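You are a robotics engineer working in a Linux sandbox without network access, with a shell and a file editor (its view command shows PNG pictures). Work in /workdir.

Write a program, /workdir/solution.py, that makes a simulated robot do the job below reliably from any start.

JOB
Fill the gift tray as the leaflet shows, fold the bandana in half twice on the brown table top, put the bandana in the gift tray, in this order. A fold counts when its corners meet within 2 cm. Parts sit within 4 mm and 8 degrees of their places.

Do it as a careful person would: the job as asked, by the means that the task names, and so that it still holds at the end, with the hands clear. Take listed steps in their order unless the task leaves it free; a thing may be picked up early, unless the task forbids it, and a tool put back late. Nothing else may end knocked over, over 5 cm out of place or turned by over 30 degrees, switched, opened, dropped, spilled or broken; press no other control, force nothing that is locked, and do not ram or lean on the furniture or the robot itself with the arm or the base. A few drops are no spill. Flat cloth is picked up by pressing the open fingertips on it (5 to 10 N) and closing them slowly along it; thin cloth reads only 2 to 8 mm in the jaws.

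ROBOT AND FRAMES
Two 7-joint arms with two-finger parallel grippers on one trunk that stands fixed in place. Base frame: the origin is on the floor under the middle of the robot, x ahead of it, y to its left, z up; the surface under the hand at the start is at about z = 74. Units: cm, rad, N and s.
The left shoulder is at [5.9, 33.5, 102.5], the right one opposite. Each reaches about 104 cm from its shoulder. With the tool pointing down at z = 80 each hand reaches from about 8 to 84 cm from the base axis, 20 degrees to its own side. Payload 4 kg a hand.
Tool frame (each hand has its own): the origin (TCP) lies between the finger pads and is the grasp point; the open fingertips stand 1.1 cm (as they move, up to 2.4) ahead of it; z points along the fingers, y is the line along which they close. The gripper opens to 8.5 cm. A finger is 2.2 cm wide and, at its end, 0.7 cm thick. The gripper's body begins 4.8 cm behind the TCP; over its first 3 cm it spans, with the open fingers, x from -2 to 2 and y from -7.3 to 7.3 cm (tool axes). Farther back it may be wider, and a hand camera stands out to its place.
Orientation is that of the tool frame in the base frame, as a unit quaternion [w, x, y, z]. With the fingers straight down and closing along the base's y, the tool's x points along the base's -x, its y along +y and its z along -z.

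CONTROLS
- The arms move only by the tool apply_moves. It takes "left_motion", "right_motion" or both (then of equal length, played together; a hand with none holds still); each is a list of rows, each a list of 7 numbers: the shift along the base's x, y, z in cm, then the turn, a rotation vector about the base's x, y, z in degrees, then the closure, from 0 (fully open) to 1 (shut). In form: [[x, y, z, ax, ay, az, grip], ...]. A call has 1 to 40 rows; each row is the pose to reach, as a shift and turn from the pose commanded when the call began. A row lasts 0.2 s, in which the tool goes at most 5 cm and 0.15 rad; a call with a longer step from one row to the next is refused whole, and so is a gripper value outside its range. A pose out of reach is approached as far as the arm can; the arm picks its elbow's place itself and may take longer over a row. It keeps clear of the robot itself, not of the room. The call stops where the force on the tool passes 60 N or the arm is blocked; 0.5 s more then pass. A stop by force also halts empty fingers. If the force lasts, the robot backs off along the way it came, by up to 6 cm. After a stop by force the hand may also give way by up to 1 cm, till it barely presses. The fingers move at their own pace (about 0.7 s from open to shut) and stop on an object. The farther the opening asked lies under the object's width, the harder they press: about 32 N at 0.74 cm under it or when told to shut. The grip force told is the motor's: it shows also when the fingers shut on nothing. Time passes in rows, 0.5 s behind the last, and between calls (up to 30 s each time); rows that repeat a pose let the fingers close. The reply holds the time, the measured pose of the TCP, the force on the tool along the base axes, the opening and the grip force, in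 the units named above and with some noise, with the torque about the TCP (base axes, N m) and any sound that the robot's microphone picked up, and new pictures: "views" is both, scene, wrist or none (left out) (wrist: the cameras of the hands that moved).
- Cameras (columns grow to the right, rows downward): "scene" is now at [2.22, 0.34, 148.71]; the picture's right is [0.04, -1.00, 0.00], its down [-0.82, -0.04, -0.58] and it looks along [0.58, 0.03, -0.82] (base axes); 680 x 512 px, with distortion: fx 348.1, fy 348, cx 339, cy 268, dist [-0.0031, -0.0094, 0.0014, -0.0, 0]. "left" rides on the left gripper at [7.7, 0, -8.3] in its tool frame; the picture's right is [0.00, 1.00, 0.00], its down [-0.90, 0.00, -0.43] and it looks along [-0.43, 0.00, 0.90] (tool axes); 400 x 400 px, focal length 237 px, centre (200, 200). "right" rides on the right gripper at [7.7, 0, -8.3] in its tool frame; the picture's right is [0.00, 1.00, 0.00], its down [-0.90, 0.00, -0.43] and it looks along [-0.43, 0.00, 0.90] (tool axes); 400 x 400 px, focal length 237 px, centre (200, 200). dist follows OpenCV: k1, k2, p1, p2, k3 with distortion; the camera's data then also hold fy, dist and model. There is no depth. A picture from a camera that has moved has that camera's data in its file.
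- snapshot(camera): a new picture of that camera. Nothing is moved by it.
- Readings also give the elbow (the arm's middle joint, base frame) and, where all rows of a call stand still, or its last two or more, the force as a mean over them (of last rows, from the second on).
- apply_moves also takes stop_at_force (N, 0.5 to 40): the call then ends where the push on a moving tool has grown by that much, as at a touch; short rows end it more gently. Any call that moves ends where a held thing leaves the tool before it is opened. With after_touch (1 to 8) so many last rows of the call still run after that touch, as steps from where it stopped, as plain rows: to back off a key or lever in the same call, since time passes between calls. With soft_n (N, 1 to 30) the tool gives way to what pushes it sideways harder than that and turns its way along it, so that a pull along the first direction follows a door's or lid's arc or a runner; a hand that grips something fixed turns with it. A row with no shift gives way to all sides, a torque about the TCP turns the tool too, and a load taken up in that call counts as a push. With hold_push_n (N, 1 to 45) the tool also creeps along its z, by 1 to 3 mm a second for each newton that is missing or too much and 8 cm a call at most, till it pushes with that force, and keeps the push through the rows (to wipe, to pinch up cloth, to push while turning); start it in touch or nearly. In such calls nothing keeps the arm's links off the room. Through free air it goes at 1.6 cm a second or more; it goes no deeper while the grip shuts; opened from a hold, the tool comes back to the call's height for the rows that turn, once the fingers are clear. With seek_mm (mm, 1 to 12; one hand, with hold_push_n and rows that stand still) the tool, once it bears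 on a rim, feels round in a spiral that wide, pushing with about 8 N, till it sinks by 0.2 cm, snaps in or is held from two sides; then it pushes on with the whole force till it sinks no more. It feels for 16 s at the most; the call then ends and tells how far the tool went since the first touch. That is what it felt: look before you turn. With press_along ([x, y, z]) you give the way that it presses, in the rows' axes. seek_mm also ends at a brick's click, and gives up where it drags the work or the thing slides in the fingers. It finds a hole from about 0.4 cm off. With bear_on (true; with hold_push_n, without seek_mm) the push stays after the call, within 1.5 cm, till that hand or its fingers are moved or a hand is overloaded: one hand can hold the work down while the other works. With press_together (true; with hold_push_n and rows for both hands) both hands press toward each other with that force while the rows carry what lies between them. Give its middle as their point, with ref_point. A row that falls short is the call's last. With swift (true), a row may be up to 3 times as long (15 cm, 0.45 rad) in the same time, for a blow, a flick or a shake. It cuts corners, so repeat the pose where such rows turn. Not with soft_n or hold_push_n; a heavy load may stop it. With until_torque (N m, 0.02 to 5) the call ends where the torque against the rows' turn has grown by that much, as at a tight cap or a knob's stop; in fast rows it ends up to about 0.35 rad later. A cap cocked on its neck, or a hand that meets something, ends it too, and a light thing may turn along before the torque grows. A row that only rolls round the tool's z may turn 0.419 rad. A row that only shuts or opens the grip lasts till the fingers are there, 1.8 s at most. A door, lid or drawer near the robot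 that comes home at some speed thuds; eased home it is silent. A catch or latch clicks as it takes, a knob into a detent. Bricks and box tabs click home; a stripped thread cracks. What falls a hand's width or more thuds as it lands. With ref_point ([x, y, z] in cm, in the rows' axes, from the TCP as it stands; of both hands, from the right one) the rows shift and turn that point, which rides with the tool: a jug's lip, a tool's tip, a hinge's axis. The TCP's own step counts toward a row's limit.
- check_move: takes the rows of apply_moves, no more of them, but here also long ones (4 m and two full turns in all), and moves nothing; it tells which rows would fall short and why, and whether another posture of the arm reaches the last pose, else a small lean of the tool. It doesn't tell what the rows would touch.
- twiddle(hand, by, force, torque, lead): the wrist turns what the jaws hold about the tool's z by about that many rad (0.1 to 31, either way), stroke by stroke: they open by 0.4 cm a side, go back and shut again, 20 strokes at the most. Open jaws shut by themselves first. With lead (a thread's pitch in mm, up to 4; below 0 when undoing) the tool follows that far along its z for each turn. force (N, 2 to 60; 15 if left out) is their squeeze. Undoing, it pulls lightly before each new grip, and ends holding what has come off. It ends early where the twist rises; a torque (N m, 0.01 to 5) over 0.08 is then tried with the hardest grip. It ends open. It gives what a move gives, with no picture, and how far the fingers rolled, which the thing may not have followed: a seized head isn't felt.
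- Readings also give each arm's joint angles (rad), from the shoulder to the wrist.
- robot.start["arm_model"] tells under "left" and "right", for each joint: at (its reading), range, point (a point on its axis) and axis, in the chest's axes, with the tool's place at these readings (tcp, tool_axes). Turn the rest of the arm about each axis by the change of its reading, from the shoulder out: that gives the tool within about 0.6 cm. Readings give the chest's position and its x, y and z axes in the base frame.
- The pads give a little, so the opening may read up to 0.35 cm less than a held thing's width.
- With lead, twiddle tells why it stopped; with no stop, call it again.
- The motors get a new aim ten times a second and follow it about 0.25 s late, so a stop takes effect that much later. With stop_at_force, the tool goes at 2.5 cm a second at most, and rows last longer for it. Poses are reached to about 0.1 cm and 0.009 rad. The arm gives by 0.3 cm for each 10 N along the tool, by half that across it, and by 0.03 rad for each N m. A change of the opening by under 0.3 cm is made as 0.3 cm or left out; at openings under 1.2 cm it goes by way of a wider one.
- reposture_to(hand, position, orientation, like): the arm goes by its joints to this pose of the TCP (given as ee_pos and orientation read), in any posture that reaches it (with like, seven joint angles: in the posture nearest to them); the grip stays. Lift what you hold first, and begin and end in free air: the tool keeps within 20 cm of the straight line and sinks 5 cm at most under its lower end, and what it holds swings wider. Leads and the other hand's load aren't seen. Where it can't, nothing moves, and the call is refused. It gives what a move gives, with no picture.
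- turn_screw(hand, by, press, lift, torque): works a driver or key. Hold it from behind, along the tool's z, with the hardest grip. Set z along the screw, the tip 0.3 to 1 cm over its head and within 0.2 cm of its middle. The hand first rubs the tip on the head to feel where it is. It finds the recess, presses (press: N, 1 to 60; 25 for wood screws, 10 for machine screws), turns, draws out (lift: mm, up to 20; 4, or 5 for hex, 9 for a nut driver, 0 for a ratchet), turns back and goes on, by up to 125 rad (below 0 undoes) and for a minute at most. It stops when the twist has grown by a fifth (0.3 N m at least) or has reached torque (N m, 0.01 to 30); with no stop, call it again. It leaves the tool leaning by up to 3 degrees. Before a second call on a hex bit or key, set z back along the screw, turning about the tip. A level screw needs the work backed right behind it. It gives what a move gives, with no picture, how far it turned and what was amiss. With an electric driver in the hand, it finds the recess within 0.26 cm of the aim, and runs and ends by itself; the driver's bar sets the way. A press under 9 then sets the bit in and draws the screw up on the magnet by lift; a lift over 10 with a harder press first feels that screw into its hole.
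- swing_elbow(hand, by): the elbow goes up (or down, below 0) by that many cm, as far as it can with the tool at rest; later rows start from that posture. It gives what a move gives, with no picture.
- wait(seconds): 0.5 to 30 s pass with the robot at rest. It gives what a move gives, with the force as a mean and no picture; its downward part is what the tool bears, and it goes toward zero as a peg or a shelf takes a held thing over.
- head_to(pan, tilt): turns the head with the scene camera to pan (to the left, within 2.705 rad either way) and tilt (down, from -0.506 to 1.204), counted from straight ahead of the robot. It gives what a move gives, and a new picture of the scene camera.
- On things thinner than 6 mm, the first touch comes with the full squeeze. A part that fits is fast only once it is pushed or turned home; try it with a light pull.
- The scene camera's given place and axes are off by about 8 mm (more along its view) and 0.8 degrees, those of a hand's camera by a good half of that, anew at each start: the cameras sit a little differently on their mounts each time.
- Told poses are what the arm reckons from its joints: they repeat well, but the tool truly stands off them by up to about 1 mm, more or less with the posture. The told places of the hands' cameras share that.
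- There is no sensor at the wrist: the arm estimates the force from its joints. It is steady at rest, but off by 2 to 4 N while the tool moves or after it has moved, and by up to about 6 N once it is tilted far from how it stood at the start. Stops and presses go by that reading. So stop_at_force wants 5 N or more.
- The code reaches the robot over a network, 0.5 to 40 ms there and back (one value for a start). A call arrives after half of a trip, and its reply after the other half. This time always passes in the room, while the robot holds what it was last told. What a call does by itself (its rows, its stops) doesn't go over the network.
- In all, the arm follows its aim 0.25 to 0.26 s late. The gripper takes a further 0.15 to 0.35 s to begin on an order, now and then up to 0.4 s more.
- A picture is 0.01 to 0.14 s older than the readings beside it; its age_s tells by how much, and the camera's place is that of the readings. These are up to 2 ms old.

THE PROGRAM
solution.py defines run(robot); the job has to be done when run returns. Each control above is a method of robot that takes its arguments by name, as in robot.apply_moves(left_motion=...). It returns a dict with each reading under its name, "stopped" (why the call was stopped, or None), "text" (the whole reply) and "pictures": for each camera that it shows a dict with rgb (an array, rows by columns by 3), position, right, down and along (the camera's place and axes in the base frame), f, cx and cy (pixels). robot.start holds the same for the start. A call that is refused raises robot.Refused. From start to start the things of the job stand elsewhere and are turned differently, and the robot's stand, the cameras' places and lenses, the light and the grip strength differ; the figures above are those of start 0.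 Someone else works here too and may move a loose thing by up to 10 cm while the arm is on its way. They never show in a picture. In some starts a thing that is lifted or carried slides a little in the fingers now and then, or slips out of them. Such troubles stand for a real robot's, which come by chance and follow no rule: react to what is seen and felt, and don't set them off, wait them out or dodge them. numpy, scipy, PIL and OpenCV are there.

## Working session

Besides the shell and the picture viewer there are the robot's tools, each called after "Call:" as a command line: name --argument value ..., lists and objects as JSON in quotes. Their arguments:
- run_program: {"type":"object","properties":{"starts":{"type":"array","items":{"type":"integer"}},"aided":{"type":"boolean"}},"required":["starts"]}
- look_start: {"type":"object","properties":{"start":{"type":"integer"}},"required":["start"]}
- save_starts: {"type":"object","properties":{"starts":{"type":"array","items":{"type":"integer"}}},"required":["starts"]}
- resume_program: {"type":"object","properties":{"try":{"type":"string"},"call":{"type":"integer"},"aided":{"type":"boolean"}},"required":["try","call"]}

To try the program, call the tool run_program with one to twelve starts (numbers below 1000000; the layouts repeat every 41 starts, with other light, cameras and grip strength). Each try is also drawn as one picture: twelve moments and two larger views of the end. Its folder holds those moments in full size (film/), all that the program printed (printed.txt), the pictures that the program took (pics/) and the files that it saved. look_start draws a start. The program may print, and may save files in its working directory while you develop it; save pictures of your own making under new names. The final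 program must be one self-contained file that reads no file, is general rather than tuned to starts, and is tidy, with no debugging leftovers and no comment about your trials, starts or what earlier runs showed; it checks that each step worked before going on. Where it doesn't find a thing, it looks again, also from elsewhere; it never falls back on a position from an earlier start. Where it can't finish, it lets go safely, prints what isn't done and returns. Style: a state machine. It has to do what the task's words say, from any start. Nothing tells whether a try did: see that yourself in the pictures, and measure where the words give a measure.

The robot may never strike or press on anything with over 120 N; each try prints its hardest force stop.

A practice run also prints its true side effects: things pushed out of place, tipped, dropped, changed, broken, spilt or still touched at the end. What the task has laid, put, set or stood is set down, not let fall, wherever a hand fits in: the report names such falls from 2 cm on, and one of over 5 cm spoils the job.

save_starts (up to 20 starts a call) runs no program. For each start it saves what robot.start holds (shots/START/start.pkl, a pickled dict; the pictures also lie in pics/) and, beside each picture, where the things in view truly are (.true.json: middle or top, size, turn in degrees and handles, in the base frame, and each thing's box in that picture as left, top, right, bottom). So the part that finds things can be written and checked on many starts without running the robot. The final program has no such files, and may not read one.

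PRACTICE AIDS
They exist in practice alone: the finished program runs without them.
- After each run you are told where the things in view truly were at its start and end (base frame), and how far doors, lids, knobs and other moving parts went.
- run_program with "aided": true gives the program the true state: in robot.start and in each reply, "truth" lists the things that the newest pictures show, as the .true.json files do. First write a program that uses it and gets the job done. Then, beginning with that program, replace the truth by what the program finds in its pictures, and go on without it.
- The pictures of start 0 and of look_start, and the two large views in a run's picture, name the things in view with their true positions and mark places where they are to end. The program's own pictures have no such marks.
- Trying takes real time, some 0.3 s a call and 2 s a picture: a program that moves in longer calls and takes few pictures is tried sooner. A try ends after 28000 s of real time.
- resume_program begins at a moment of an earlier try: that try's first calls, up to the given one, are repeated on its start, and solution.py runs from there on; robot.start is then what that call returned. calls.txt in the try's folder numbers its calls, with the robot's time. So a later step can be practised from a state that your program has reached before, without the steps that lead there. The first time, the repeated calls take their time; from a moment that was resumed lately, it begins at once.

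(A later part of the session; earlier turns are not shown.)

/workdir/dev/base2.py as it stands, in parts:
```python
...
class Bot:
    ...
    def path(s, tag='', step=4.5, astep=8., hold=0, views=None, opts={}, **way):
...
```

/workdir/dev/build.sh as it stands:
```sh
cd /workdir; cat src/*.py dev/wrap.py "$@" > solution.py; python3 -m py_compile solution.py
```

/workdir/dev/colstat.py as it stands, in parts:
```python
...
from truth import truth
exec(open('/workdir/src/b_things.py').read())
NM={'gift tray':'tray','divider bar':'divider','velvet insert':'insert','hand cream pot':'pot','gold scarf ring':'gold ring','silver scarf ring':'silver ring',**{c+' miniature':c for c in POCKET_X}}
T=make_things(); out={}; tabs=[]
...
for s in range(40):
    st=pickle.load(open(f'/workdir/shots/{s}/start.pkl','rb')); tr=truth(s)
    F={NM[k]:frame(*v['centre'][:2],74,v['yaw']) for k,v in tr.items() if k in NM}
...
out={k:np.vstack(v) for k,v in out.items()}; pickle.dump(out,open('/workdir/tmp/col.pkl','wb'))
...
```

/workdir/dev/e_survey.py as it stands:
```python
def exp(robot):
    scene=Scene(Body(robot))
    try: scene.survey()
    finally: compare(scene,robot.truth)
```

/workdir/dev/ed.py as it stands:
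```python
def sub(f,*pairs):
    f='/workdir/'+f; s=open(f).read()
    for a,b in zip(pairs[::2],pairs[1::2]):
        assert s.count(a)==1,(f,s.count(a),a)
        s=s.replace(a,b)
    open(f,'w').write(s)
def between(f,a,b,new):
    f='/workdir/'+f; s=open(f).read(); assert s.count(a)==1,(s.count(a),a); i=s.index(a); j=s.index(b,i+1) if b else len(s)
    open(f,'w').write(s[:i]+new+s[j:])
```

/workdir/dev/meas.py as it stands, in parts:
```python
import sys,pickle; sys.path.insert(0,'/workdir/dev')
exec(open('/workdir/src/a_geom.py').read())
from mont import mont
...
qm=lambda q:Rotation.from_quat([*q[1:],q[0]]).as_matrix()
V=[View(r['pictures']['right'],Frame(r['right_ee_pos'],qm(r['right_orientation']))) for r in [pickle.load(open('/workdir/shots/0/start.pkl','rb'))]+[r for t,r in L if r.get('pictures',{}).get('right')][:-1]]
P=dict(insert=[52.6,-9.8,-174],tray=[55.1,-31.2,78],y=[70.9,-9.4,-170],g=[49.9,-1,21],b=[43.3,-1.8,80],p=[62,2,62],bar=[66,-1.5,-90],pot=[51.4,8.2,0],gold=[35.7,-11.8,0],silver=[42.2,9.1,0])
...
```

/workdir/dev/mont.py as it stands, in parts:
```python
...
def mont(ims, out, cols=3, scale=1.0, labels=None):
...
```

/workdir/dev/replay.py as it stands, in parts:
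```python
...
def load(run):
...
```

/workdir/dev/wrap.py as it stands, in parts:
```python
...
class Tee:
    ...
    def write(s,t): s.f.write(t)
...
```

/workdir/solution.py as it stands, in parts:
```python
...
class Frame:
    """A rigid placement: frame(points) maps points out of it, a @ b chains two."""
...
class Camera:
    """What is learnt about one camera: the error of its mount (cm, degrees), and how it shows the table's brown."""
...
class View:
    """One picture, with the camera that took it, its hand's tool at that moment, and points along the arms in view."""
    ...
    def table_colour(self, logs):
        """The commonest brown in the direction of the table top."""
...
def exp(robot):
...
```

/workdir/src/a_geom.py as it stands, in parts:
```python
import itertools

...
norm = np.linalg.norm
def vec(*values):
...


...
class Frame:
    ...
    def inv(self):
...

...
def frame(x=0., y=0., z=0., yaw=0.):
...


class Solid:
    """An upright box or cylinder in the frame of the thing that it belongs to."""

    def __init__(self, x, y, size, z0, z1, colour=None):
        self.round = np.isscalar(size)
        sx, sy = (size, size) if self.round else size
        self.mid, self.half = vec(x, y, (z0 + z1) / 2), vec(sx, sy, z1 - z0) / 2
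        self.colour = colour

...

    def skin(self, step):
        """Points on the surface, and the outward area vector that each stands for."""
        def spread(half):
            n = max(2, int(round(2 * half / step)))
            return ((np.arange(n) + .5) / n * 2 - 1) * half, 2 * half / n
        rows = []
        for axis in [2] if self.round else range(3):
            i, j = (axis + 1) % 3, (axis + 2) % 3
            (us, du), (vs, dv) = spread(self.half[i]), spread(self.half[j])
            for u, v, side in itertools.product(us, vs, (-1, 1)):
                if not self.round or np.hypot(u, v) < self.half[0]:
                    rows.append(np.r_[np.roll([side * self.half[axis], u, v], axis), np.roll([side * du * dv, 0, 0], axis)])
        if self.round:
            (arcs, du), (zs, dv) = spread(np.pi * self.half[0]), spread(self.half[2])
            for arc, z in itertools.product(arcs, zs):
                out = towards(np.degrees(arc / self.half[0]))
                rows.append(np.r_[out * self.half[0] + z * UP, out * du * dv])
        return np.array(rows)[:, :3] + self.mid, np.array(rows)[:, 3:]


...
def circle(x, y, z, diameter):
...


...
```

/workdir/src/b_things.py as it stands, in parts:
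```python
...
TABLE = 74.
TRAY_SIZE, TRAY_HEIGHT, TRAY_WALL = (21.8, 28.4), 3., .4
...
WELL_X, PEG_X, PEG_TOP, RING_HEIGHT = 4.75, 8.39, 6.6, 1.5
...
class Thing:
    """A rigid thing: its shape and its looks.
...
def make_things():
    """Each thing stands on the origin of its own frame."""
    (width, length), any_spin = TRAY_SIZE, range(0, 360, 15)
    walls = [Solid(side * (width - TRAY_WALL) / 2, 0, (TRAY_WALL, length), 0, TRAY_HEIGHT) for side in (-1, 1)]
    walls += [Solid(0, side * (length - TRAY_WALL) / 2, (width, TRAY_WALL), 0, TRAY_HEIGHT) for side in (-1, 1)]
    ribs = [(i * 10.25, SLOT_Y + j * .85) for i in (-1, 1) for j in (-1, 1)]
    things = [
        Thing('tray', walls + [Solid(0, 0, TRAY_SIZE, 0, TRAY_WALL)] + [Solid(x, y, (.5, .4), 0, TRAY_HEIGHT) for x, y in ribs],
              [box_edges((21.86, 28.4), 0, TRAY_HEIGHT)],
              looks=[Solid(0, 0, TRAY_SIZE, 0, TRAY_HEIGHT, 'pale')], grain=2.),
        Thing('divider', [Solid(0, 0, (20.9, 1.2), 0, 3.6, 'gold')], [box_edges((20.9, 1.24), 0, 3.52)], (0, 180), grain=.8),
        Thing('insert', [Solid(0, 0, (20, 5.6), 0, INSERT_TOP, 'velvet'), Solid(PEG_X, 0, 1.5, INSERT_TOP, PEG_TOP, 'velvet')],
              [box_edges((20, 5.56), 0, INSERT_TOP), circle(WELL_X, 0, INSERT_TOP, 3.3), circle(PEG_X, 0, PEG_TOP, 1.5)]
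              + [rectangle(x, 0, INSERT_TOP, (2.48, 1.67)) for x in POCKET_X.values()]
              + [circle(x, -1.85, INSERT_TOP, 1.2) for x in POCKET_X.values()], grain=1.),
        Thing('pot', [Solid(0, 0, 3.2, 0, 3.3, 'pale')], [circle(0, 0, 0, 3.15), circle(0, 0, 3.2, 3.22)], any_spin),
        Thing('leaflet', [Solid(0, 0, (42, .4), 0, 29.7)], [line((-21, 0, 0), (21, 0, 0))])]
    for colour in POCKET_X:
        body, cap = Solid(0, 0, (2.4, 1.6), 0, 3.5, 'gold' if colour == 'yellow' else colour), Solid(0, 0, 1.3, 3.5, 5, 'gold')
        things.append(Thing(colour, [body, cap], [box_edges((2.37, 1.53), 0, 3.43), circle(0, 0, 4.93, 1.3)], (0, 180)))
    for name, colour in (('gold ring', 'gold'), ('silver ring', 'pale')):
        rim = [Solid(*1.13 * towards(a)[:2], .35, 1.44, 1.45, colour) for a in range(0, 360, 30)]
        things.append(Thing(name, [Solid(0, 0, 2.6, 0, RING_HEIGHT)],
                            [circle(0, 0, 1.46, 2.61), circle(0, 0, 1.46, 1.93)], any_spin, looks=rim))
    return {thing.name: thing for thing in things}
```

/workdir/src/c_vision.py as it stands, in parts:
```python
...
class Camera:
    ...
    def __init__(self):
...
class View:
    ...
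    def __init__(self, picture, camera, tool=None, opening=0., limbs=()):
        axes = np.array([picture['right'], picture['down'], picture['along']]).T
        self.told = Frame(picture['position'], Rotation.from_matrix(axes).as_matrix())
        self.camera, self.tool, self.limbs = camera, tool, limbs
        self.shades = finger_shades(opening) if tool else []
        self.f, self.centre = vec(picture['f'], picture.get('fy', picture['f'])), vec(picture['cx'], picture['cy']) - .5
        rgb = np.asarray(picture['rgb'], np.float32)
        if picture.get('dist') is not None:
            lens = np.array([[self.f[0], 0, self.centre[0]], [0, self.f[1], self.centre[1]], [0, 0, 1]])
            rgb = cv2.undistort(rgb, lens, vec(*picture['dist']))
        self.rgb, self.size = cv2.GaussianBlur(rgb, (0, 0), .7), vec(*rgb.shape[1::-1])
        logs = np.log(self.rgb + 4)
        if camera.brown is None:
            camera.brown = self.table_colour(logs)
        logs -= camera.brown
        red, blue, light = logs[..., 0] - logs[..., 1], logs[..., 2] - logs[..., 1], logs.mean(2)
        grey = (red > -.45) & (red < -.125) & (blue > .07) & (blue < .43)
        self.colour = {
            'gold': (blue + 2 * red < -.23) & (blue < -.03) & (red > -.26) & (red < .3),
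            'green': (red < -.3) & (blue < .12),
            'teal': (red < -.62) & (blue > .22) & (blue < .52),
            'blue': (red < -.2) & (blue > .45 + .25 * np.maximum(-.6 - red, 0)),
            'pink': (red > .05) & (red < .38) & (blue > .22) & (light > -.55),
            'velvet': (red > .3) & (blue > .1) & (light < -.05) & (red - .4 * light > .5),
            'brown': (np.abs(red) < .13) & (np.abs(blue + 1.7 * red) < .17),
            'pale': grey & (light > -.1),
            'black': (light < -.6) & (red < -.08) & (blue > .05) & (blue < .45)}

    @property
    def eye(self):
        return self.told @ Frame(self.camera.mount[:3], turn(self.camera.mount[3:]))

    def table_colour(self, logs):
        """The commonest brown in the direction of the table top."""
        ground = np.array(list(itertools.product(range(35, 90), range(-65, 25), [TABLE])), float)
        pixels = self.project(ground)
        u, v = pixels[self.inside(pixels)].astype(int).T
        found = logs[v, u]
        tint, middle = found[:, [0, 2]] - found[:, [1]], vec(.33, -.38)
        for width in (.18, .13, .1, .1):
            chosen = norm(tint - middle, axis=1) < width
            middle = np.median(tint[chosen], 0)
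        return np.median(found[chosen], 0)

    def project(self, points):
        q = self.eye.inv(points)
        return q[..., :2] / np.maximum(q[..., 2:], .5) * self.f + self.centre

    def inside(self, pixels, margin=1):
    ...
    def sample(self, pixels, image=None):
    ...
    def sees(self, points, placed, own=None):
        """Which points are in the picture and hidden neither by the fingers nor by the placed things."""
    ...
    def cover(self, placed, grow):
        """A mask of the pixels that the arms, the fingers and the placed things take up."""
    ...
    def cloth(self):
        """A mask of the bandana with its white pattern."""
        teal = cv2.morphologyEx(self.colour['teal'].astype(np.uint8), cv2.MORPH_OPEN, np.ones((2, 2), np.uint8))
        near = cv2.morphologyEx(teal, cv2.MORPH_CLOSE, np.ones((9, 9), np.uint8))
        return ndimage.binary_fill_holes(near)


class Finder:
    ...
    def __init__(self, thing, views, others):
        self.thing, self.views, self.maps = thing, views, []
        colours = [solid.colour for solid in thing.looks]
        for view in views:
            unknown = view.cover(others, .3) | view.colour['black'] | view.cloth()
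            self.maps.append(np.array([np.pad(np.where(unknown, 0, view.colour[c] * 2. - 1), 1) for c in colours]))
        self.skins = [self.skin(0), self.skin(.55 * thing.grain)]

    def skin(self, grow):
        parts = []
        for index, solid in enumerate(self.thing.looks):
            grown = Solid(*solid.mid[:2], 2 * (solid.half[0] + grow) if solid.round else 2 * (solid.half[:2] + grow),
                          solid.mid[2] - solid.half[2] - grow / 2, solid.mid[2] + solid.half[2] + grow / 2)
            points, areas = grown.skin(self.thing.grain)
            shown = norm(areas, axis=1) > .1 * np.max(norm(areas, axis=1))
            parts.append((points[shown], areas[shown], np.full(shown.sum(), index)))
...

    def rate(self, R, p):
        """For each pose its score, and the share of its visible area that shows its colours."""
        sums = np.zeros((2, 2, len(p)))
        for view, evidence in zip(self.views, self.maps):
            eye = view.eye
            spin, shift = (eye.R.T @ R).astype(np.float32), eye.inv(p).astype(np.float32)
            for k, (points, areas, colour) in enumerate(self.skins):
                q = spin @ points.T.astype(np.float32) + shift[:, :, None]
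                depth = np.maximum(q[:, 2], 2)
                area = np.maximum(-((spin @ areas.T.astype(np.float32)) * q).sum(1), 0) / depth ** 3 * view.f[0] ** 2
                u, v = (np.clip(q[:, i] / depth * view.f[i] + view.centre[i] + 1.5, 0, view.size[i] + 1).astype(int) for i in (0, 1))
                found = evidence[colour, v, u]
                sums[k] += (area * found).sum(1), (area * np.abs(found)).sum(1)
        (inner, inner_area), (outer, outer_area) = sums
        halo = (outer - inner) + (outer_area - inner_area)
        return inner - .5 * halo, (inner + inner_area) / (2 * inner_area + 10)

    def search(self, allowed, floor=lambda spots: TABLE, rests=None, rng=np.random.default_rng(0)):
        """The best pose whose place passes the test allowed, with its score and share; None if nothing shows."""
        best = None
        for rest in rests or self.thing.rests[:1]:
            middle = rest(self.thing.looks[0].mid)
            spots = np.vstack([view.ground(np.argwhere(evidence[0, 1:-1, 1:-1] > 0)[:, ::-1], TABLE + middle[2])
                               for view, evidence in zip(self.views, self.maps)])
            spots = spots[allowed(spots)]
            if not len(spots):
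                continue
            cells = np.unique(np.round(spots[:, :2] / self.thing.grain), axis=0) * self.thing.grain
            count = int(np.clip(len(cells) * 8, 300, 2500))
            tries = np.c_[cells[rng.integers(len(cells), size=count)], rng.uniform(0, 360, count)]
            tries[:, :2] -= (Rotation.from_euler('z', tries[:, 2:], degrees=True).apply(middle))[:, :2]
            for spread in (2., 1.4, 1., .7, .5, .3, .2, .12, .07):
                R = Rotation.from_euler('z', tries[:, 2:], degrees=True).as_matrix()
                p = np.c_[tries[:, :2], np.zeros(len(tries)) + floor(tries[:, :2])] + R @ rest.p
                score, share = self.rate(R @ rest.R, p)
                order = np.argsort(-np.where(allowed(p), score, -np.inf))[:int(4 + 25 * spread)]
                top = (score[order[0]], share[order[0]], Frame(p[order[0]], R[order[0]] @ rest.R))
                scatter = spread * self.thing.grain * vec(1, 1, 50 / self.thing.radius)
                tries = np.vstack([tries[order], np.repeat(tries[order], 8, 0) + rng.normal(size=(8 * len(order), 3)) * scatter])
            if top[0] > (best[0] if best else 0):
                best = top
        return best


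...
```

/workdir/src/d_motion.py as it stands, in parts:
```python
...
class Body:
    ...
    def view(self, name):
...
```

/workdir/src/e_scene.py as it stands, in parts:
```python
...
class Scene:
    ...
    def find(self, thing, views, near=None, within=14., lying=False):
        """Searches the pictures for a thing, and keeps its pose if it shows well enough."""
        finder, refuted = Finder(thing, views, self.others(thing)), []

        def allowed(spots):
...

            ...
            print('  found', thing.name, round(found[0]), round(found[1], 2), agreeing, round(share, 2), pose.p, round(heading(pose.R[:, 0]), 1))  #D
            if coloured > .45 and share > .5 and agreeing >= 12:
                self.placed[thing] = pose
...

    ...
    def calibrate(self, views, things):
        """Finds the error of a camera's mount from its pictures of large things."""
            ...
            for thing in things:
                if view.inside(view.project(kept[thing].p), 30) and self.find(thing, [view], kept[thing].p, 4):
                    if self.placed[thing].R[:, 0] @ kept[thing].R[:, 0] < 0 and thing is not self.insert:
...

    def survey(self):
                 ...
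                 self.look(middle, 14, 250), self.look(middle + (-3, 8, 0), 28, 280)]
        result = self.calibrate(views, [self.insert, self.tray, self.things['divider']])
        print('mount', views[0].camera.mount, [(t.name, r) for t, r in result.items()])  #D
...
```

```bash
cd /workdir; cat runs/012_start7/calls.log; for s in 14 21; do grep -v '^[0-9]' runs/012_start$s/calls.log | grep 'mount\|err\|ribs'; done; python3 dev/mont.py tmp/m.png 3 0.8 $(ls runs/012_start7/pics/*.png | tail -6)
```

```text
1 apply t5.0 r4  l[20] [35.08 48.83 99.97] F[-0.4, -1.0, -2.0] w8.51 g0.1 q[0.1 1.1 0.9] 
2 apply t7.6 r8  l[10] [ 25.97  68.05 100.  ] F[-0.5, -2.2, -0.4] w8.51 g0.1 q[0.5 1.2 0.2] 
3 apply t12.1 r12  r[20] [ 33.23 -53.92 100.15] F[-0.5, 0.2, 0.3] w8.51 g0.0 q[-0.6  1.1  0.9] 
4 apply t14.6 r16  r[10] [ 26.   -68.09 100.05] F[-0.7, 0.3, -0.2] w8.51 g0.0 q[-0.3  1.2 -0.1] 
5 head_ t15.7 r18 pan=-0.1 tilt=0.95 
6 snaps t0.0 r19 camera=scene 
  found insert 1106 0.88 379 0.98 [ 65.77 -14.52  74.  ] -87.5
  found divider 654 0.98 108 0.91 [ 73.54 -10.57  74.  ] 94.5
  found tray 4719 1.0 131 0.75 [ 71.81 -42.71  74.  ] 92.8
  leaflet 0.6687241 (array([ 90.5, -31.5,  74. ]), np.float64(-88.0))
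7 apply t19.8 r23  r[12] [ 67.22 -41.91 100.48] F[-1.0, 0.8, 0.0] w8.51 g0.1 q[-0.5  1.3 -0.4] 
8 snaps t0.0 r24 camera=right 
9 apply t22.6 r27  r[10] [ 62.71 -17.6  102.08] F[-1.3, 0.4, -0.7] w8.51 g0.1 q[-0.2  1.5 -1.8] 
10 snaps t0.0 r28 camera=right 
11 apply t24.4 r30  r[6] [ 65.83 -14.54  88.  ] F[0.0, -1.2, -0.3] w8.51 g0.1 q[-0.3  1.3 -1.4] 
12 snaps t0.0 r31 camera=right 
13 apply t29.2 r35  r[21] [ 65.73 -14.5   87.98] F[-0.3, 0.2, 0.1] w8.51 g0.1 q[-0.8  1.4  0.9] 
14 snaps t0.0 r36 camera=right 
15 apply t31.1 r39  r[7] [ 62.77  -6.49 102.04] F[-0.7, -0.4, 0.7] w8.51 g0.1 q[-1.   1.7  1.5] 
16 snaps t0.0 r39 camera=right 
  found insert 4090 0.9 266 0.93 [ 65.9  -15.07  73.99] -86.4
  found tray 26821 0.78 42 0.47 [ 72.35 -45.79  74.  ] 94.6
  found insert 5971 0.95 342 0.88 [ 65.35 -14.73  73.99] -86.3
  found divider 2144 0.99 113 0.96 [ 73.01 -10.42  74.  ] 95.5
  found insert 16517 0.91 249 0.69 [ 65.73 -14.91  73.99] -86.6
  found divider 5921 1.0 90 0.92 [ 73.32 -10.39  74.  ] -84.5
  found insert 18842 0.97 208 0.67 [ 65.93 -14.04  74.  ] -86.3
  found tray 6237 0.84 27 0.5 [ 73.38 -45.95  74.  ] -87.3
  found divider 7938 1.0 60 0.86 [73.53 -9.48 74.  ] 95.3
  found insert 4311 0.94 236 0.61 [ 65.68 -14.47  74.  ] -86.4
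  found tray 4279 0.67 50 0.55 [ 73.98 -43.51  74.  ] -87.5
  found divider 2226 1.0 101 0.86 [73.33 -9.84 74.  ] -84.6
mount [-0.19  0.42 -0.43 -0.03 -0.16  0.12] [('insert', (np.int64(1643), np.float64(0.9803102625298329))), ('tray', (np.int64(133), np.float64(0.51953125))), ('divider', (np.int64(452), np.float64(0.9741379310344828)))]
ribs 0.16890387
  found green 393 0.77 83 0.95 [ 85.33 -10.22  74.  ] 1.1
  found blue 385 0.53 309 0.95 [ 51.37 -20.34  74.01] 8.0
  found yellow 2213 0.89 327 0.98 [ 53.91 -24.88  74.02] 171.1
  found pot 1696 0.7 200 0.98 [53.44 -7.22 74.01] -138.3
  found gold ring 3 0.24 0 0.0 [27.12 -9.17 74.  ] -30.0
  found silver ring 29 0.76 29 0.59 [ 90.51 -40.32  74.  ] 145.7
mount [-0.18  0.38 -0.39 -0.06 -0.18  0.08]
  err insert [-0.05  0.03] 0.5
  err divider [-0.03  0.05] 0.3
  err tray [ 2.69 -1.1 ] -1.3
  err green [-0.09  0.07] 2.1
  err blue [-0.01 -0.04] -0.1
  err yellow [-0.06  0.02] 1.1
  err pot [-0.04  0.07] 
  err silver ring [  3.39 -35.41] 
mount [ 0.06 -0.14  0.77  0.24  0.17  0.06] [('insert', (np.int64(1499), np.float64(0.9316345556246115))), ('tray', (np.int64(212), np.float64(0.8907563025210085))), ('divider', (np.int64(378), np.float64(0.9742268041237113)))]
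ribs 0.12861721
mount [ 0.06 -0.14  0.8   0.25  0.18  0.05]
  err insert [-0.08  0.04] -0.1
  err divider [-0.08  0.05] 0.3
  err tray [-0.13  0.11] -0.2
  err green [-0.05  0.05] 0.9
  err blue [-0.16  0.05] 17.2
  err pink [-0.16  0.13] 0.8
  err yellow [-0.14  0.02] 0.8
  err pot [-0.13  0.08] 
mount [ 0.36 -0.36 -0.64 -0.31 -0.16 -0.11] [('insert', (np.int64(1630), np.float64(0.966785290628707))), ('tray', (np.int64(255), np.float64(0.8069620253164557))), ('divider', (np.int64(275), np.float64(0.9683098591549296)))]
ribs 0.029799221
mount [ 0.36 -0.38 -0.63 -0.32 -0.16 -0.1 ]
  err insert [0.06 0.05] -0.0
  err divider [0.08 0.18] 0.1
  err tray [-0.04 -0.29] 0.0
  err green [-0.    0.09] 1.2
  err blue [0.08 0.06] -0.2
  err pink [0.06 0.07] -0.1
  err yellow [0.03 0.08] -0.0
  err pot [0.03 0.03] 
```

View /workdir/tmp/m.png

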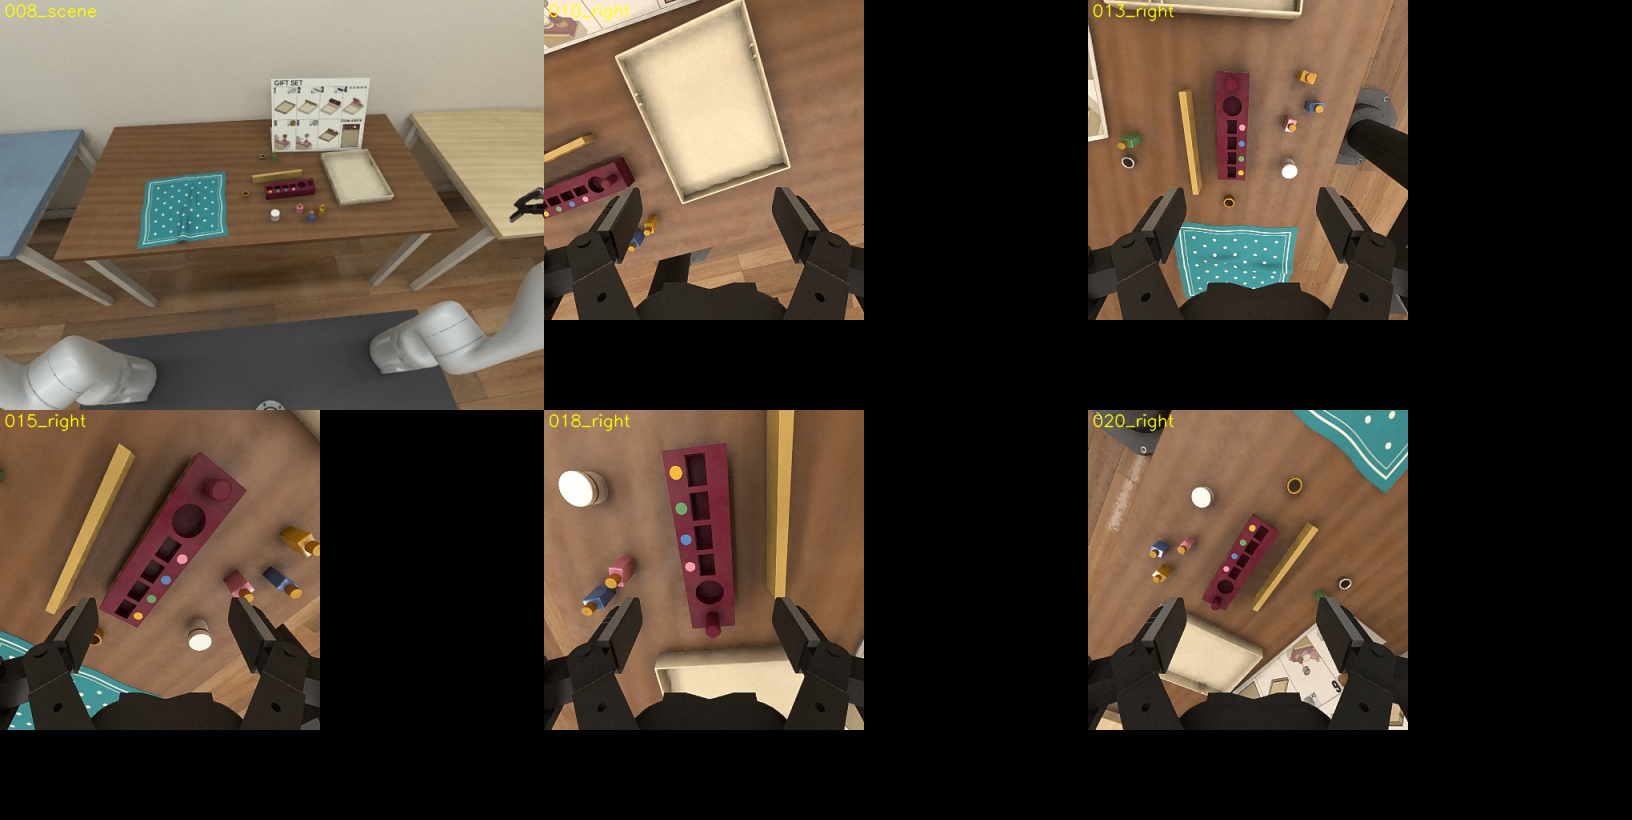

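```bash
cd /workdir; cat > dev/vz.py <<'E'
import sys; sys.path.insert(0,'/workdir/dev')
from replay import *
from mont import mont
exec(open('/workdir/solution.py').read())
CC=dict(brown=(30,60,100),gold=(0,200,255),green=(0,200,0),teal=(180,180,0),blue=(255,60,0),pink=(220,120,255),velvet=(60,0,200),pale=(255,255,255),black=(50,50,50))
def classes(v):
    im=np.full(v.rgb.shape,(128,0,128),np.uint8)
    for k,c in CC.items(): im[v.colour[k]]=c
    return im
def views(run,cam='right',camera=None):
    camera=camera or Camera(); out=[]
    for i,(n,k,r) in enumerate(load(run)):
        if n=='snapshot' and cam in r['pictures']:
            if cam=='scene': v=View(r['pictures'][cam],camera)
            else:
                r={**last,**r}; w,x,y,z=r[cam+'_orientation']; v=View(r['pictures'][cam],camera,Frame(r[cam+'_ee_pos'],Rotation.from_quat([x,y,z,w]).as_matrix()),r[cam+'_gripper_width'])
            v.i=i; v.raw=r['pictures'][cam]['rgb'][:,:,::-1].copy(); v.truth=r.get('truth'); out.append(v)
        elif 'left_ee_pos' in r: last=r
    return out
E
cat > tmp/r.py <<'E'
import sys; sys.path.insert(0,'/workdir/dev')
from vz import *
I=[]
for s in (7,14):
    V=views(f'012_start{s}')
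    for v in V: print(v.f,np.exp(v.table_colour(np.log(v.rgb+4))))
    I+=[classes(v) for v in V[:3]]+[V[2].raw]
mont(I,'tmp/m.png',4)
E
python3 tmp/r.py;  grep -v '^[0-9]' runs/012_start14/calls.log | tail -22 | head -13
```

```text
[237. 237.] [159.34 120.57  92.69]
[237. 237.] [157.95 118.98  90.97]
[237. 237.] [145.28 109.68  84.38]
[237. 237.] [146.27 109.09  82.18]
[237. 237.] [144.38 105.9   79.32]
[237. 237.] [111.98  84.77  60.96]
[237. 237.] [113.45  86.04  62.84]
[237. 237.] [117.29  88.82  64.54]
[237. 237.] [109.45  79.93  53.51]
[237. 237.] [110.58  83.07  61.27]
  found insert 4917 0.94 325 0.85 [ 72.62 -20.01  74.01] -94.3
  found tray 4372 0.8 55 0.81 [ 70.34 -55.56  74.  ] 90.6
  found divider 2197 1.0 102 0.87 [ 89.95 -17.23  74.  ] -88.5
mount [ 0.06 -0.14  0.77  0.24  0.17  0.06] [('insert', (np.int64(1499), np.float64(0.9316345556246115))), ('tray', (np.int64(212), np.float64(0.8907563025210085))), ('divider', (np.int64(378), np.float64(0.9742268041237113)))]
ribs 0.12861721
  found green 1658 0.61 343 0.88 [ 69.64 -33.36  74.01] 41.9
  found blue 224 0.52 146 0.63 [ 59.21 -13.23  74.  ] 23.9
  found pink 505 0.59 248 0.94 [63.14 -4.35 74.01] -85.1
  found yellow 1504 0.92 164 0.9 [ 51.24 -33.78  74.01] 166.9
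  found pot 1865 0.85 133 0.93 [ 62.65 -37.33  74.02] -90.8
  found silver ring 8 0.43 26 0.55 [56.54  6.72 74.  ] 174.9
  found silver ring 7 0.46 51 0.5 [81.26  3.   74.  ] -87.9
  found silver ring 6 0.39 41 0.5 [57.26  3.28 74.  ] -156.9
```

View /workdir/tmp/m.png

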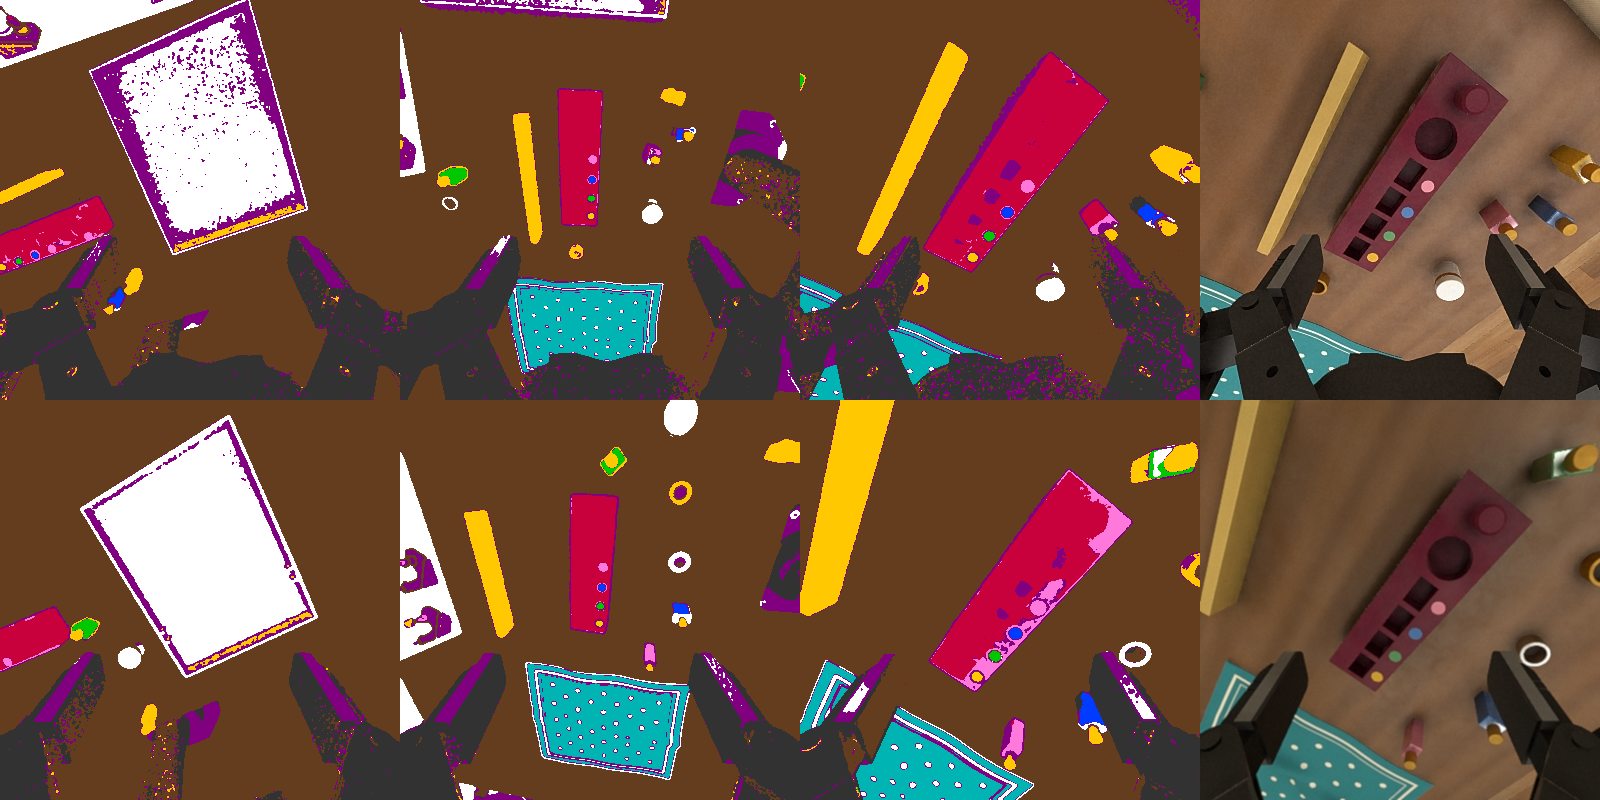

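```bash
cd /workdir; python3 - <<'E'
import sys,pickle,numpy as np; sys.path.insert(0,'dev')
from ed import *
exec(open('src/a_geom.py').read())
o=[]
for s in range(40):
    st=pickle.load(open(f'shots/{s}/start.pkl','rb')); p=st['pictures']['right']; w,x,y,z=st['right_orientation']; T=Frame(st['right_ee_pos'],Rotation.from_quat([x,y,z,w]).as_matrix())
    o.append(np.r_[T.inv(p['position']),T.R.T@p['along'],p['f'],p['rgb'].shape[0]])
np.set_printoptions(precision=2,suppress=True); print(np.unique(np.round(o,1),axis=0,return_counts=True))
sub('src/a_geom.py','''    def __init__(self, x, y, size, z0, z1, colour=None):
        self.round = np.isscalar(size)''','''    def __init__(self, x, y, size, z0, z1, colour=None, bore=0.):
        self.round, self.bore = np.isscalar(size), bore''',
"if not self.round or np.hypot(u, v) < self.half[0]:","if not self.round or self.bore / 2 <= np.hypot(u, v) < self.half[0]:",
'''    def skin(self, step):''','''    def grown(self, by):
        size = 2 * (self.half[0] if self.round else self.half[:2]) + 2 * by
        return Solid(*self.mid[:2], size, self.mid[2] - 1.1 * self.half[2], self.mid[2] + 1.1 * self.half[2], self.colour, self.bore - 2 * by)

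    def skin(self, step):''')
between('src/b_things.py',"    for name, colour in (('gold ring'","    return {thing","""    for name, looks in (('gold ring', Solid(0, 0, 2.6, .4, RING_HEIGHT, 'gold', 1.5)), ('silver ring', Solid(0, 0, 2.7, 1.4, 1.45, 'pale', 1.8))):
        things.append(Thing(name, [Solid(0, 0, 2.6, 0, RING_HEIGHT)], [circle(0, 0, 1.46, 2.61), circle(0, 0, 1.46, 1.93)],
                            any_spin, looks=[looks], grain=.3))
""")
sub('src/b_things.py',"INSERT_TOP, 'velvet')","INSERT_TOP, 'red')","PEG_TOP, 'velvet')","PEG_TOP, 'red')",
"'gold' if colour == 'yellow' else colour)","{'yellow': 'gold', 'pink': 'red'}.get(colour, colour))",
"Thing('pot', [Solid(0, 0, 3.2, 0, 3.3, 'pale')], [circle(0, 0, 0, 3.15), circle(0, 0, 3.2, 3.22)], any_spin),","Thing('pot', [Solid(0, 0, 3.2, 0, 3.3)], [circle(0, 0, 0, 3.15), circle(0, 0, 3.2, 3.22)], any_spin,\n              looks=[Solid(0, 0, 3.2, 2.2, 3.2, 'pale')]),")
between('src/c_vision.py',"        logs = np.log(self.rgb + 4)","    @property\n    def eye",'''        if camera.brown is None:
            camera.brown = self.table_colour()

    @functools.cached_property
    def colour(self):
        """A mask for each colour, told by red and blue against green and by brightness, all against the table's."""
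        logs = np.log(self.rgb + 4) - self.camera.brown
        red, blue, light = logs[..., 0] - logs[..., 1], logs[..., 2] - logs[..., 1], logs.mean(2)
        brown = (np.abs(red) < .12) & (np.abs(blue + 1.7 * red) < .15)
        return {
            'brown': brown,
            'gold': (blue + 2 * red < -.21) & (blue < -.04) & (red > -.2) & (red < .3),
            'green': (red < -.2) & (blue < np.minimum(-.25 - red, .15)),
            'teal': (red < -.62) & (blue > .22) & (blue < .52),
            'blue': (red < -.1) & (blue > .2 + .7 * np.minimum(-red, .3) + .25 * np.maximum(-.45 - red, 0)),
            'red': (red > .05) & (blue > .08) & (blue + red > .28),
            'pale': (red > -.45) & (red < -.13) & (blue > .02) & (blue < .43) & (light > -.1),
            'black': (light < -.6) & (red < -.1) & (blue > .05) & (blue < .4)}

''')
between('src/c_vision.py',"    def table_colour","    def project",'''    def logs_at(self, points):
        pixels = self.project(points)
        return np.log(self.sample(pixels[None, self.inside(pixels)])[0] + 4)

    def table_colour(self):
        """The commonest brown in the direction of the table top."""
        found = self.logs_at(np.array(list(itertools.product(range(35, 90), range(-65, 45), [TABLE])), float))
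        tint, middle = found[:, [0, 2]] - found[:, [1]], vec(.33, -.38)
        for width in (.18, .13, .1, .1):
            chosen = norm(tint - middle, axis=1) < width
            middle = np.median(tint[chosen], 0)
        return np.median(found[chosen], 0)

    def take_colours_from(self, tray_pose):
        """The table's sheen shifts its colour in close views; the tray's matt floor is the steadier standard."""
        floor = np.array(list(itertools.product(range(-6, 7), range(-8, 9), [TRAY_WALL])), float)
        self.camera.brown = np.median(self.logs_at(tray_pose(floor)), 0) - (.58, .815, 1.)

''')
sub('src/a_geom.py',"import itertools","import functools\nimport itertools")
sub('src/c_vision.py',"np.ones((9, 9), np.uint8))\n        return ndimage.binary_fill_holes(near)","np.ones((15, 15), np.uint8))\n        return ndimage.binary_fill_holes(near)")
between('src/c_vision.py',"        for view in views:\n            unknown","    def rate",'''        for view in views:
            unknown = view.cover(others, .3) | view.colour['black'] | view.cloth()
            against = np.where(view.colour['brown'], -1, -.3)
            self.maps.append(np.array([np.pad(np.where(view.colour[c], 1, against) * ~unknown, 1) for c in colours]))
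        self.skins = [self.skin(0), self.skin(.7 * thing.grain)]

    def skin(self, grow):
        skins = [solid.grown(grow).skin(self.thing.grain) for solid in self.thing.looks]
        parts = [(points, areas, np.full(len(points), index)) for index, (points, areas) in enumerate(skins)]
        return [np.concatenate(column) for column in zip(*parts)]

''')
sub('src/c_vision.py',"sums = np.zeros((2, 2, len(p)))","sums = np.zeros((2, 3, len(p)))",
'''sums[k] += (area * found).sum(1), (area * np.abs(found)).sum(1)
        (inner, inner_area), (outer, outer_area) = sums
        halo = (outer - inner) + (outer_area - inner_area)
        return inner - .5 * halo, (inner + inner_area) / (2 * inner_area + 10)''','''sums[k] += (area * found).sum(1), (area * (found > 0)).sum(1), (area * (found != 0)).sum(1)
        (score, coloured, seen), (_, coloured_beyond, _) = sums
        return score + .3 * coloured - .8 * (coloured_beyond - coloured), coloured / (seen + 10)''',
"if top[0] > (best[0] if best else 0):","if best is None or top[0] > best[0]:")
sub('src/e_scene.py',"if coloured > .45 and","if coloured > .35 and",
"if view.inside(view.project(kept[thing].p), 30) and","if view.sees(kept[thing](thing.points), {}).mean() > .75 and",
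"        result = self.calibrate(","        views[0].take_colours_from(self.placed[self.tray])\n        result = self.calibrate(")
E
sh dev/build.sh dev/e_survey.py; time python3 dev/replay.py 012_start7 012_start14 012_start21 | grep -v 'found insert\|found divider'; python3 - <<'E'
s=open('/workdir/tmp/r.py').read().replace("    for v in V: print(v.f,np.exp(v.table_colour(np.log(v.rgb+4))))","    t=[t for t in V[0].truth if t['name']=='gift tray' and 'centre' in t][0]; V[0].take_colours_from(frame(*t['centre'][:2],74,t['yaw']))")
open('/workdir/tmp/r.py','w').write(s)
E
sed -i "s/pink=(220,120,255),velvet=/red=/" dev/vz.py; python3 tmp/r.py
```

```text
(array([[  7.6,  -0.1,  -8.4,  -0.4,  -0. ,   0.9, 237. , 400. ],
       [  7.6,  -0.1,  -8.3,  -0.4,  -0. ,   0.9, 237. , 400. ],
       [  7.6,   0. ,  -8.4,  -0.4,  -0. ,   0.9, 237. , 400. ],
       [  7.6,   0. ,  -8.3,  -0.4,  -0. ,   0.9, 237. , 400. ],
       [  7.6,   0.1,  -8.4,  -0.4,  -0. ,   0.9, 237. , 400. ],
       [  7.6,   0.1,  -8.3,  -0.4,   0. ,   0.9, 237. , 400. ],
       [  7.7,  -0.1,  -8.4,  -0.4,  -0. ,   0.9, 237. , 400. ],
       [  7.7,  -0.1,  -8.3,  -0.4,   0. ,   0.9, 237. , 400. ],
       [  7.7,   0.1,  -8.4,  -0.4,  -0. ,   0.9, 237. , 400. ],
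       [  7.7,   0.1,  -8.3,  -0.4,  -0. ,   0.9, 237. , 400. ],
       [  7.7,   0.2,  -8.4,  -0.4,  -0. ,   0.9, 237. , 400. ],
       [  7.8,  -0.1,  -8.4,  -0.4,  -0. ,   0.9, 237. , 400. ],
       [  7.8,   0. ,  -8.4,  -0.4,  -0. ,   0.9, 237. , 400. ],
       [  7.8,  -0. ,  -8.3,  -0.4,   0. ,   0.9, 237. , 400. ],
       [  7.8,   0.1,  -8.4,  -0.4,  -0. ,   0.9, 237. , 400. ],
       [  7.8,   0.1,  -8.3,  -0.4,  -0. ,   0.9, 237. , 400. ]]), array([4, 2, 2, 2, 2, 2, 3, 3, 4, 3, 1, 1, 5, 4, 1, 1]))
ok

== 012_start7
  found tray 6273 0.99 128 0.74 [ 71.79 -42.72  74.  ] 92.9
  leaflet 0.66963834 (array([ 90.5, -32. ,  74. ]), np.float64(-88.0))
  found tray 50341 0.99 65 0.7 [ 71.99 -43.63  74.  ] -87.0
mount [-0.2   0.39 -0.43 -0.09 -0.14  0.14] [('insert', (np.int64(1649), np.float64(0.9809637120761452))), ('tray', (np.int64(276), np.float64(0.8961038961038961))), ('divider', (np.int64(453), np.float64(0.9741935483870968)))]
ribs 0.09413492
  found green 731 0.78 83 0.95 [ 85.32 -10.22  74.  ] -179.1
  found blue 2607 0.7 306 0.94 [ 51.37 -20.33  74.02] -172.1
  found pink 2269 0.71 306 0.97 [ 55.17 -16.67  74.01] 80.0
  found yellow 3368 0.89 324 0.97 [ 53.91 -24.87  74.02] -8.9
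  found pot 3576 0.95 200 0.98 [53.45 -7.22 74.01] 92.4
  found gold ring 555 0.92 114 1.0 [65.33  3.35 74.  ] 166.5
  found silver ring 244 0.71 33 0.34 [36.17 -6.68 74.  ] 76.6
  found silver ring 143 0.92 37 0.65 [ 89.94 -44.78  74.  ] 3.3
mount [-0.18  0.35 -0.4  -0.12 -0.17  0.1 ]
  err insert [-0.04  0.03] 0.5
  err divider [-0.03  0.05] 0.3
  err tray [ 0.02 -0.03] -0.1
  err green [-0.09  0.07] 2.0
  err blue [-0.01 -0.04] -0.4
  err pink [-0.02  0.03] -0.7
  err yellow [-0.07  0.02] 1.1
  err pot [-0.04  0.08] 
  err gold ring [-0.08  0.04] 
  err silver ring [  2.84 -39.67] 

ok

== 012_start14
  found tray 8134 1.0 146 0.84 [ 72.72 -54.49  74.  ] -89.8
  leaflet 0.91557115 (array([103.5, -26.5,  74. ]), np.float64(-90.0))
  found tray 43842 1.0 42 0.43 [ 71.45 -54.36  74.  ] -89.0
mount [ 0.06 -0.15  0.77  0.23  0.17  0.06] [('insert', (np.int64(1495), np.float64(0.9285714285714286))), ('tray', (np.int64(118), np.float64(0.5267857142857143))), ('divider', (np.int64(378), np.float64(0.9742268041237113)))]
ribs 0.41444564
  found green 4654 0.67 343 0.88 [ 69.64 -33.36  74.01] -138.0
  found blue 1822 0.69 206 0.91 [ 59.23 -13.2   74.01] -1.9
  found pink 1706 0.69 242 0.92 [63.14 -4.35 74.01] 94.9
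  found yellow 2135 0.94 165 0.91 [ 51.24 -33.78  74.01] -13.1
  found pot 2242 0.94 132 0.92 [ 62.65 -37.33  74.02] -94.4
  found gold ring 1310 0.91 114 1.0 [ 61.39 -29.85  74.  ] -163.1
  found silver ring 203 0.93 45 0.52 [100.12 -30.85  74.  ] 44.9
mount [ 0.06 -0.15  0.81  0.24  0.18  0.06]
  err insert [-0.08  0.04] -0.1
  err divider [-0.09  0.05] 0.2
  err tray [2.56 0.15] -0.2
  err green [-0.05  0.05] 0.9
  err blue [-0.15  0.09] -0.7
  err pink [-0.15  0.13] 0.8
  err yellow [-0.14  0.02] 0.8
  err pot [-0.13  0.09] 
  err gold ring [-0.1   0.06] 
  err silver ring [39.66 -9.69] 

ok

== 012_start21
  found tray 6449 1.0 122 0.7 [ 63.53 -56.87  74.  ] -18.6
  leaflet 0.89851654 (array([ 89. , -29.5,  74. ]), np.float64(-100.0))
  found tray 44669 1.0 96 0.68 [ 61.4  -56.29  74.  ] 161.0
mount [ 0.35 -0.37 -0.64 -0.31 -0.14 -0.1 ] [('insert', (np.int64(1632), np.float64(0.9679715302491103))), ('tray', (np.int64(298), np.float64(0.9341692789968652))), ('divider', (np.int64(275), np.float64(0.9683098591549296)))]
ribs 31.946262
  found green 3558 0.74 313 0.96 [ 56.2  -17.01  74.  ] 90.1
  found blue 2861 0.7 303 0.97 [ 55.17 -10.13  74.01] -45.9
  found pink 3927 0.71 352 0.95 [ 60.56 -36.53  74.01] -29.3
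  found yellow 5359 0.99 319 0.96 [ 77.84 -21.52  74.01] 79.2
  found pot 1542 0.94 171 0.97 [ 42.32 -25.37  74.  ] 117.8
  found gold ring 1254 0.91 153 1.0 [ 51.05 -19.65  74.  ] -58.1
  found silver ring 378 0.9 71 0.59 [ 85.06 -41.71  74.  ] 74.2
mount [ 0.36 -0.38 -0.63 -0.33 -0.15 -0.1 ]
  err insert [0.06 0.05] -0.0
  err divider [0.09 0.18] 0.1
  err tray [0.06 0.02] 0.0
  err green [0.   0.09] 1.1
  err blue [0.08 0.06] -0.1
  err pink [0.06 0.08] -0.2
  err yellow [0.03 0.08] 0.0
  err pot [0.03 0.03] 
  err gold ring [0.05 0.06] 
  err silver ring [ 33.36 -17.04] 

real	0m13.286s
user	0m13.266s
sys	0m0.507s
```

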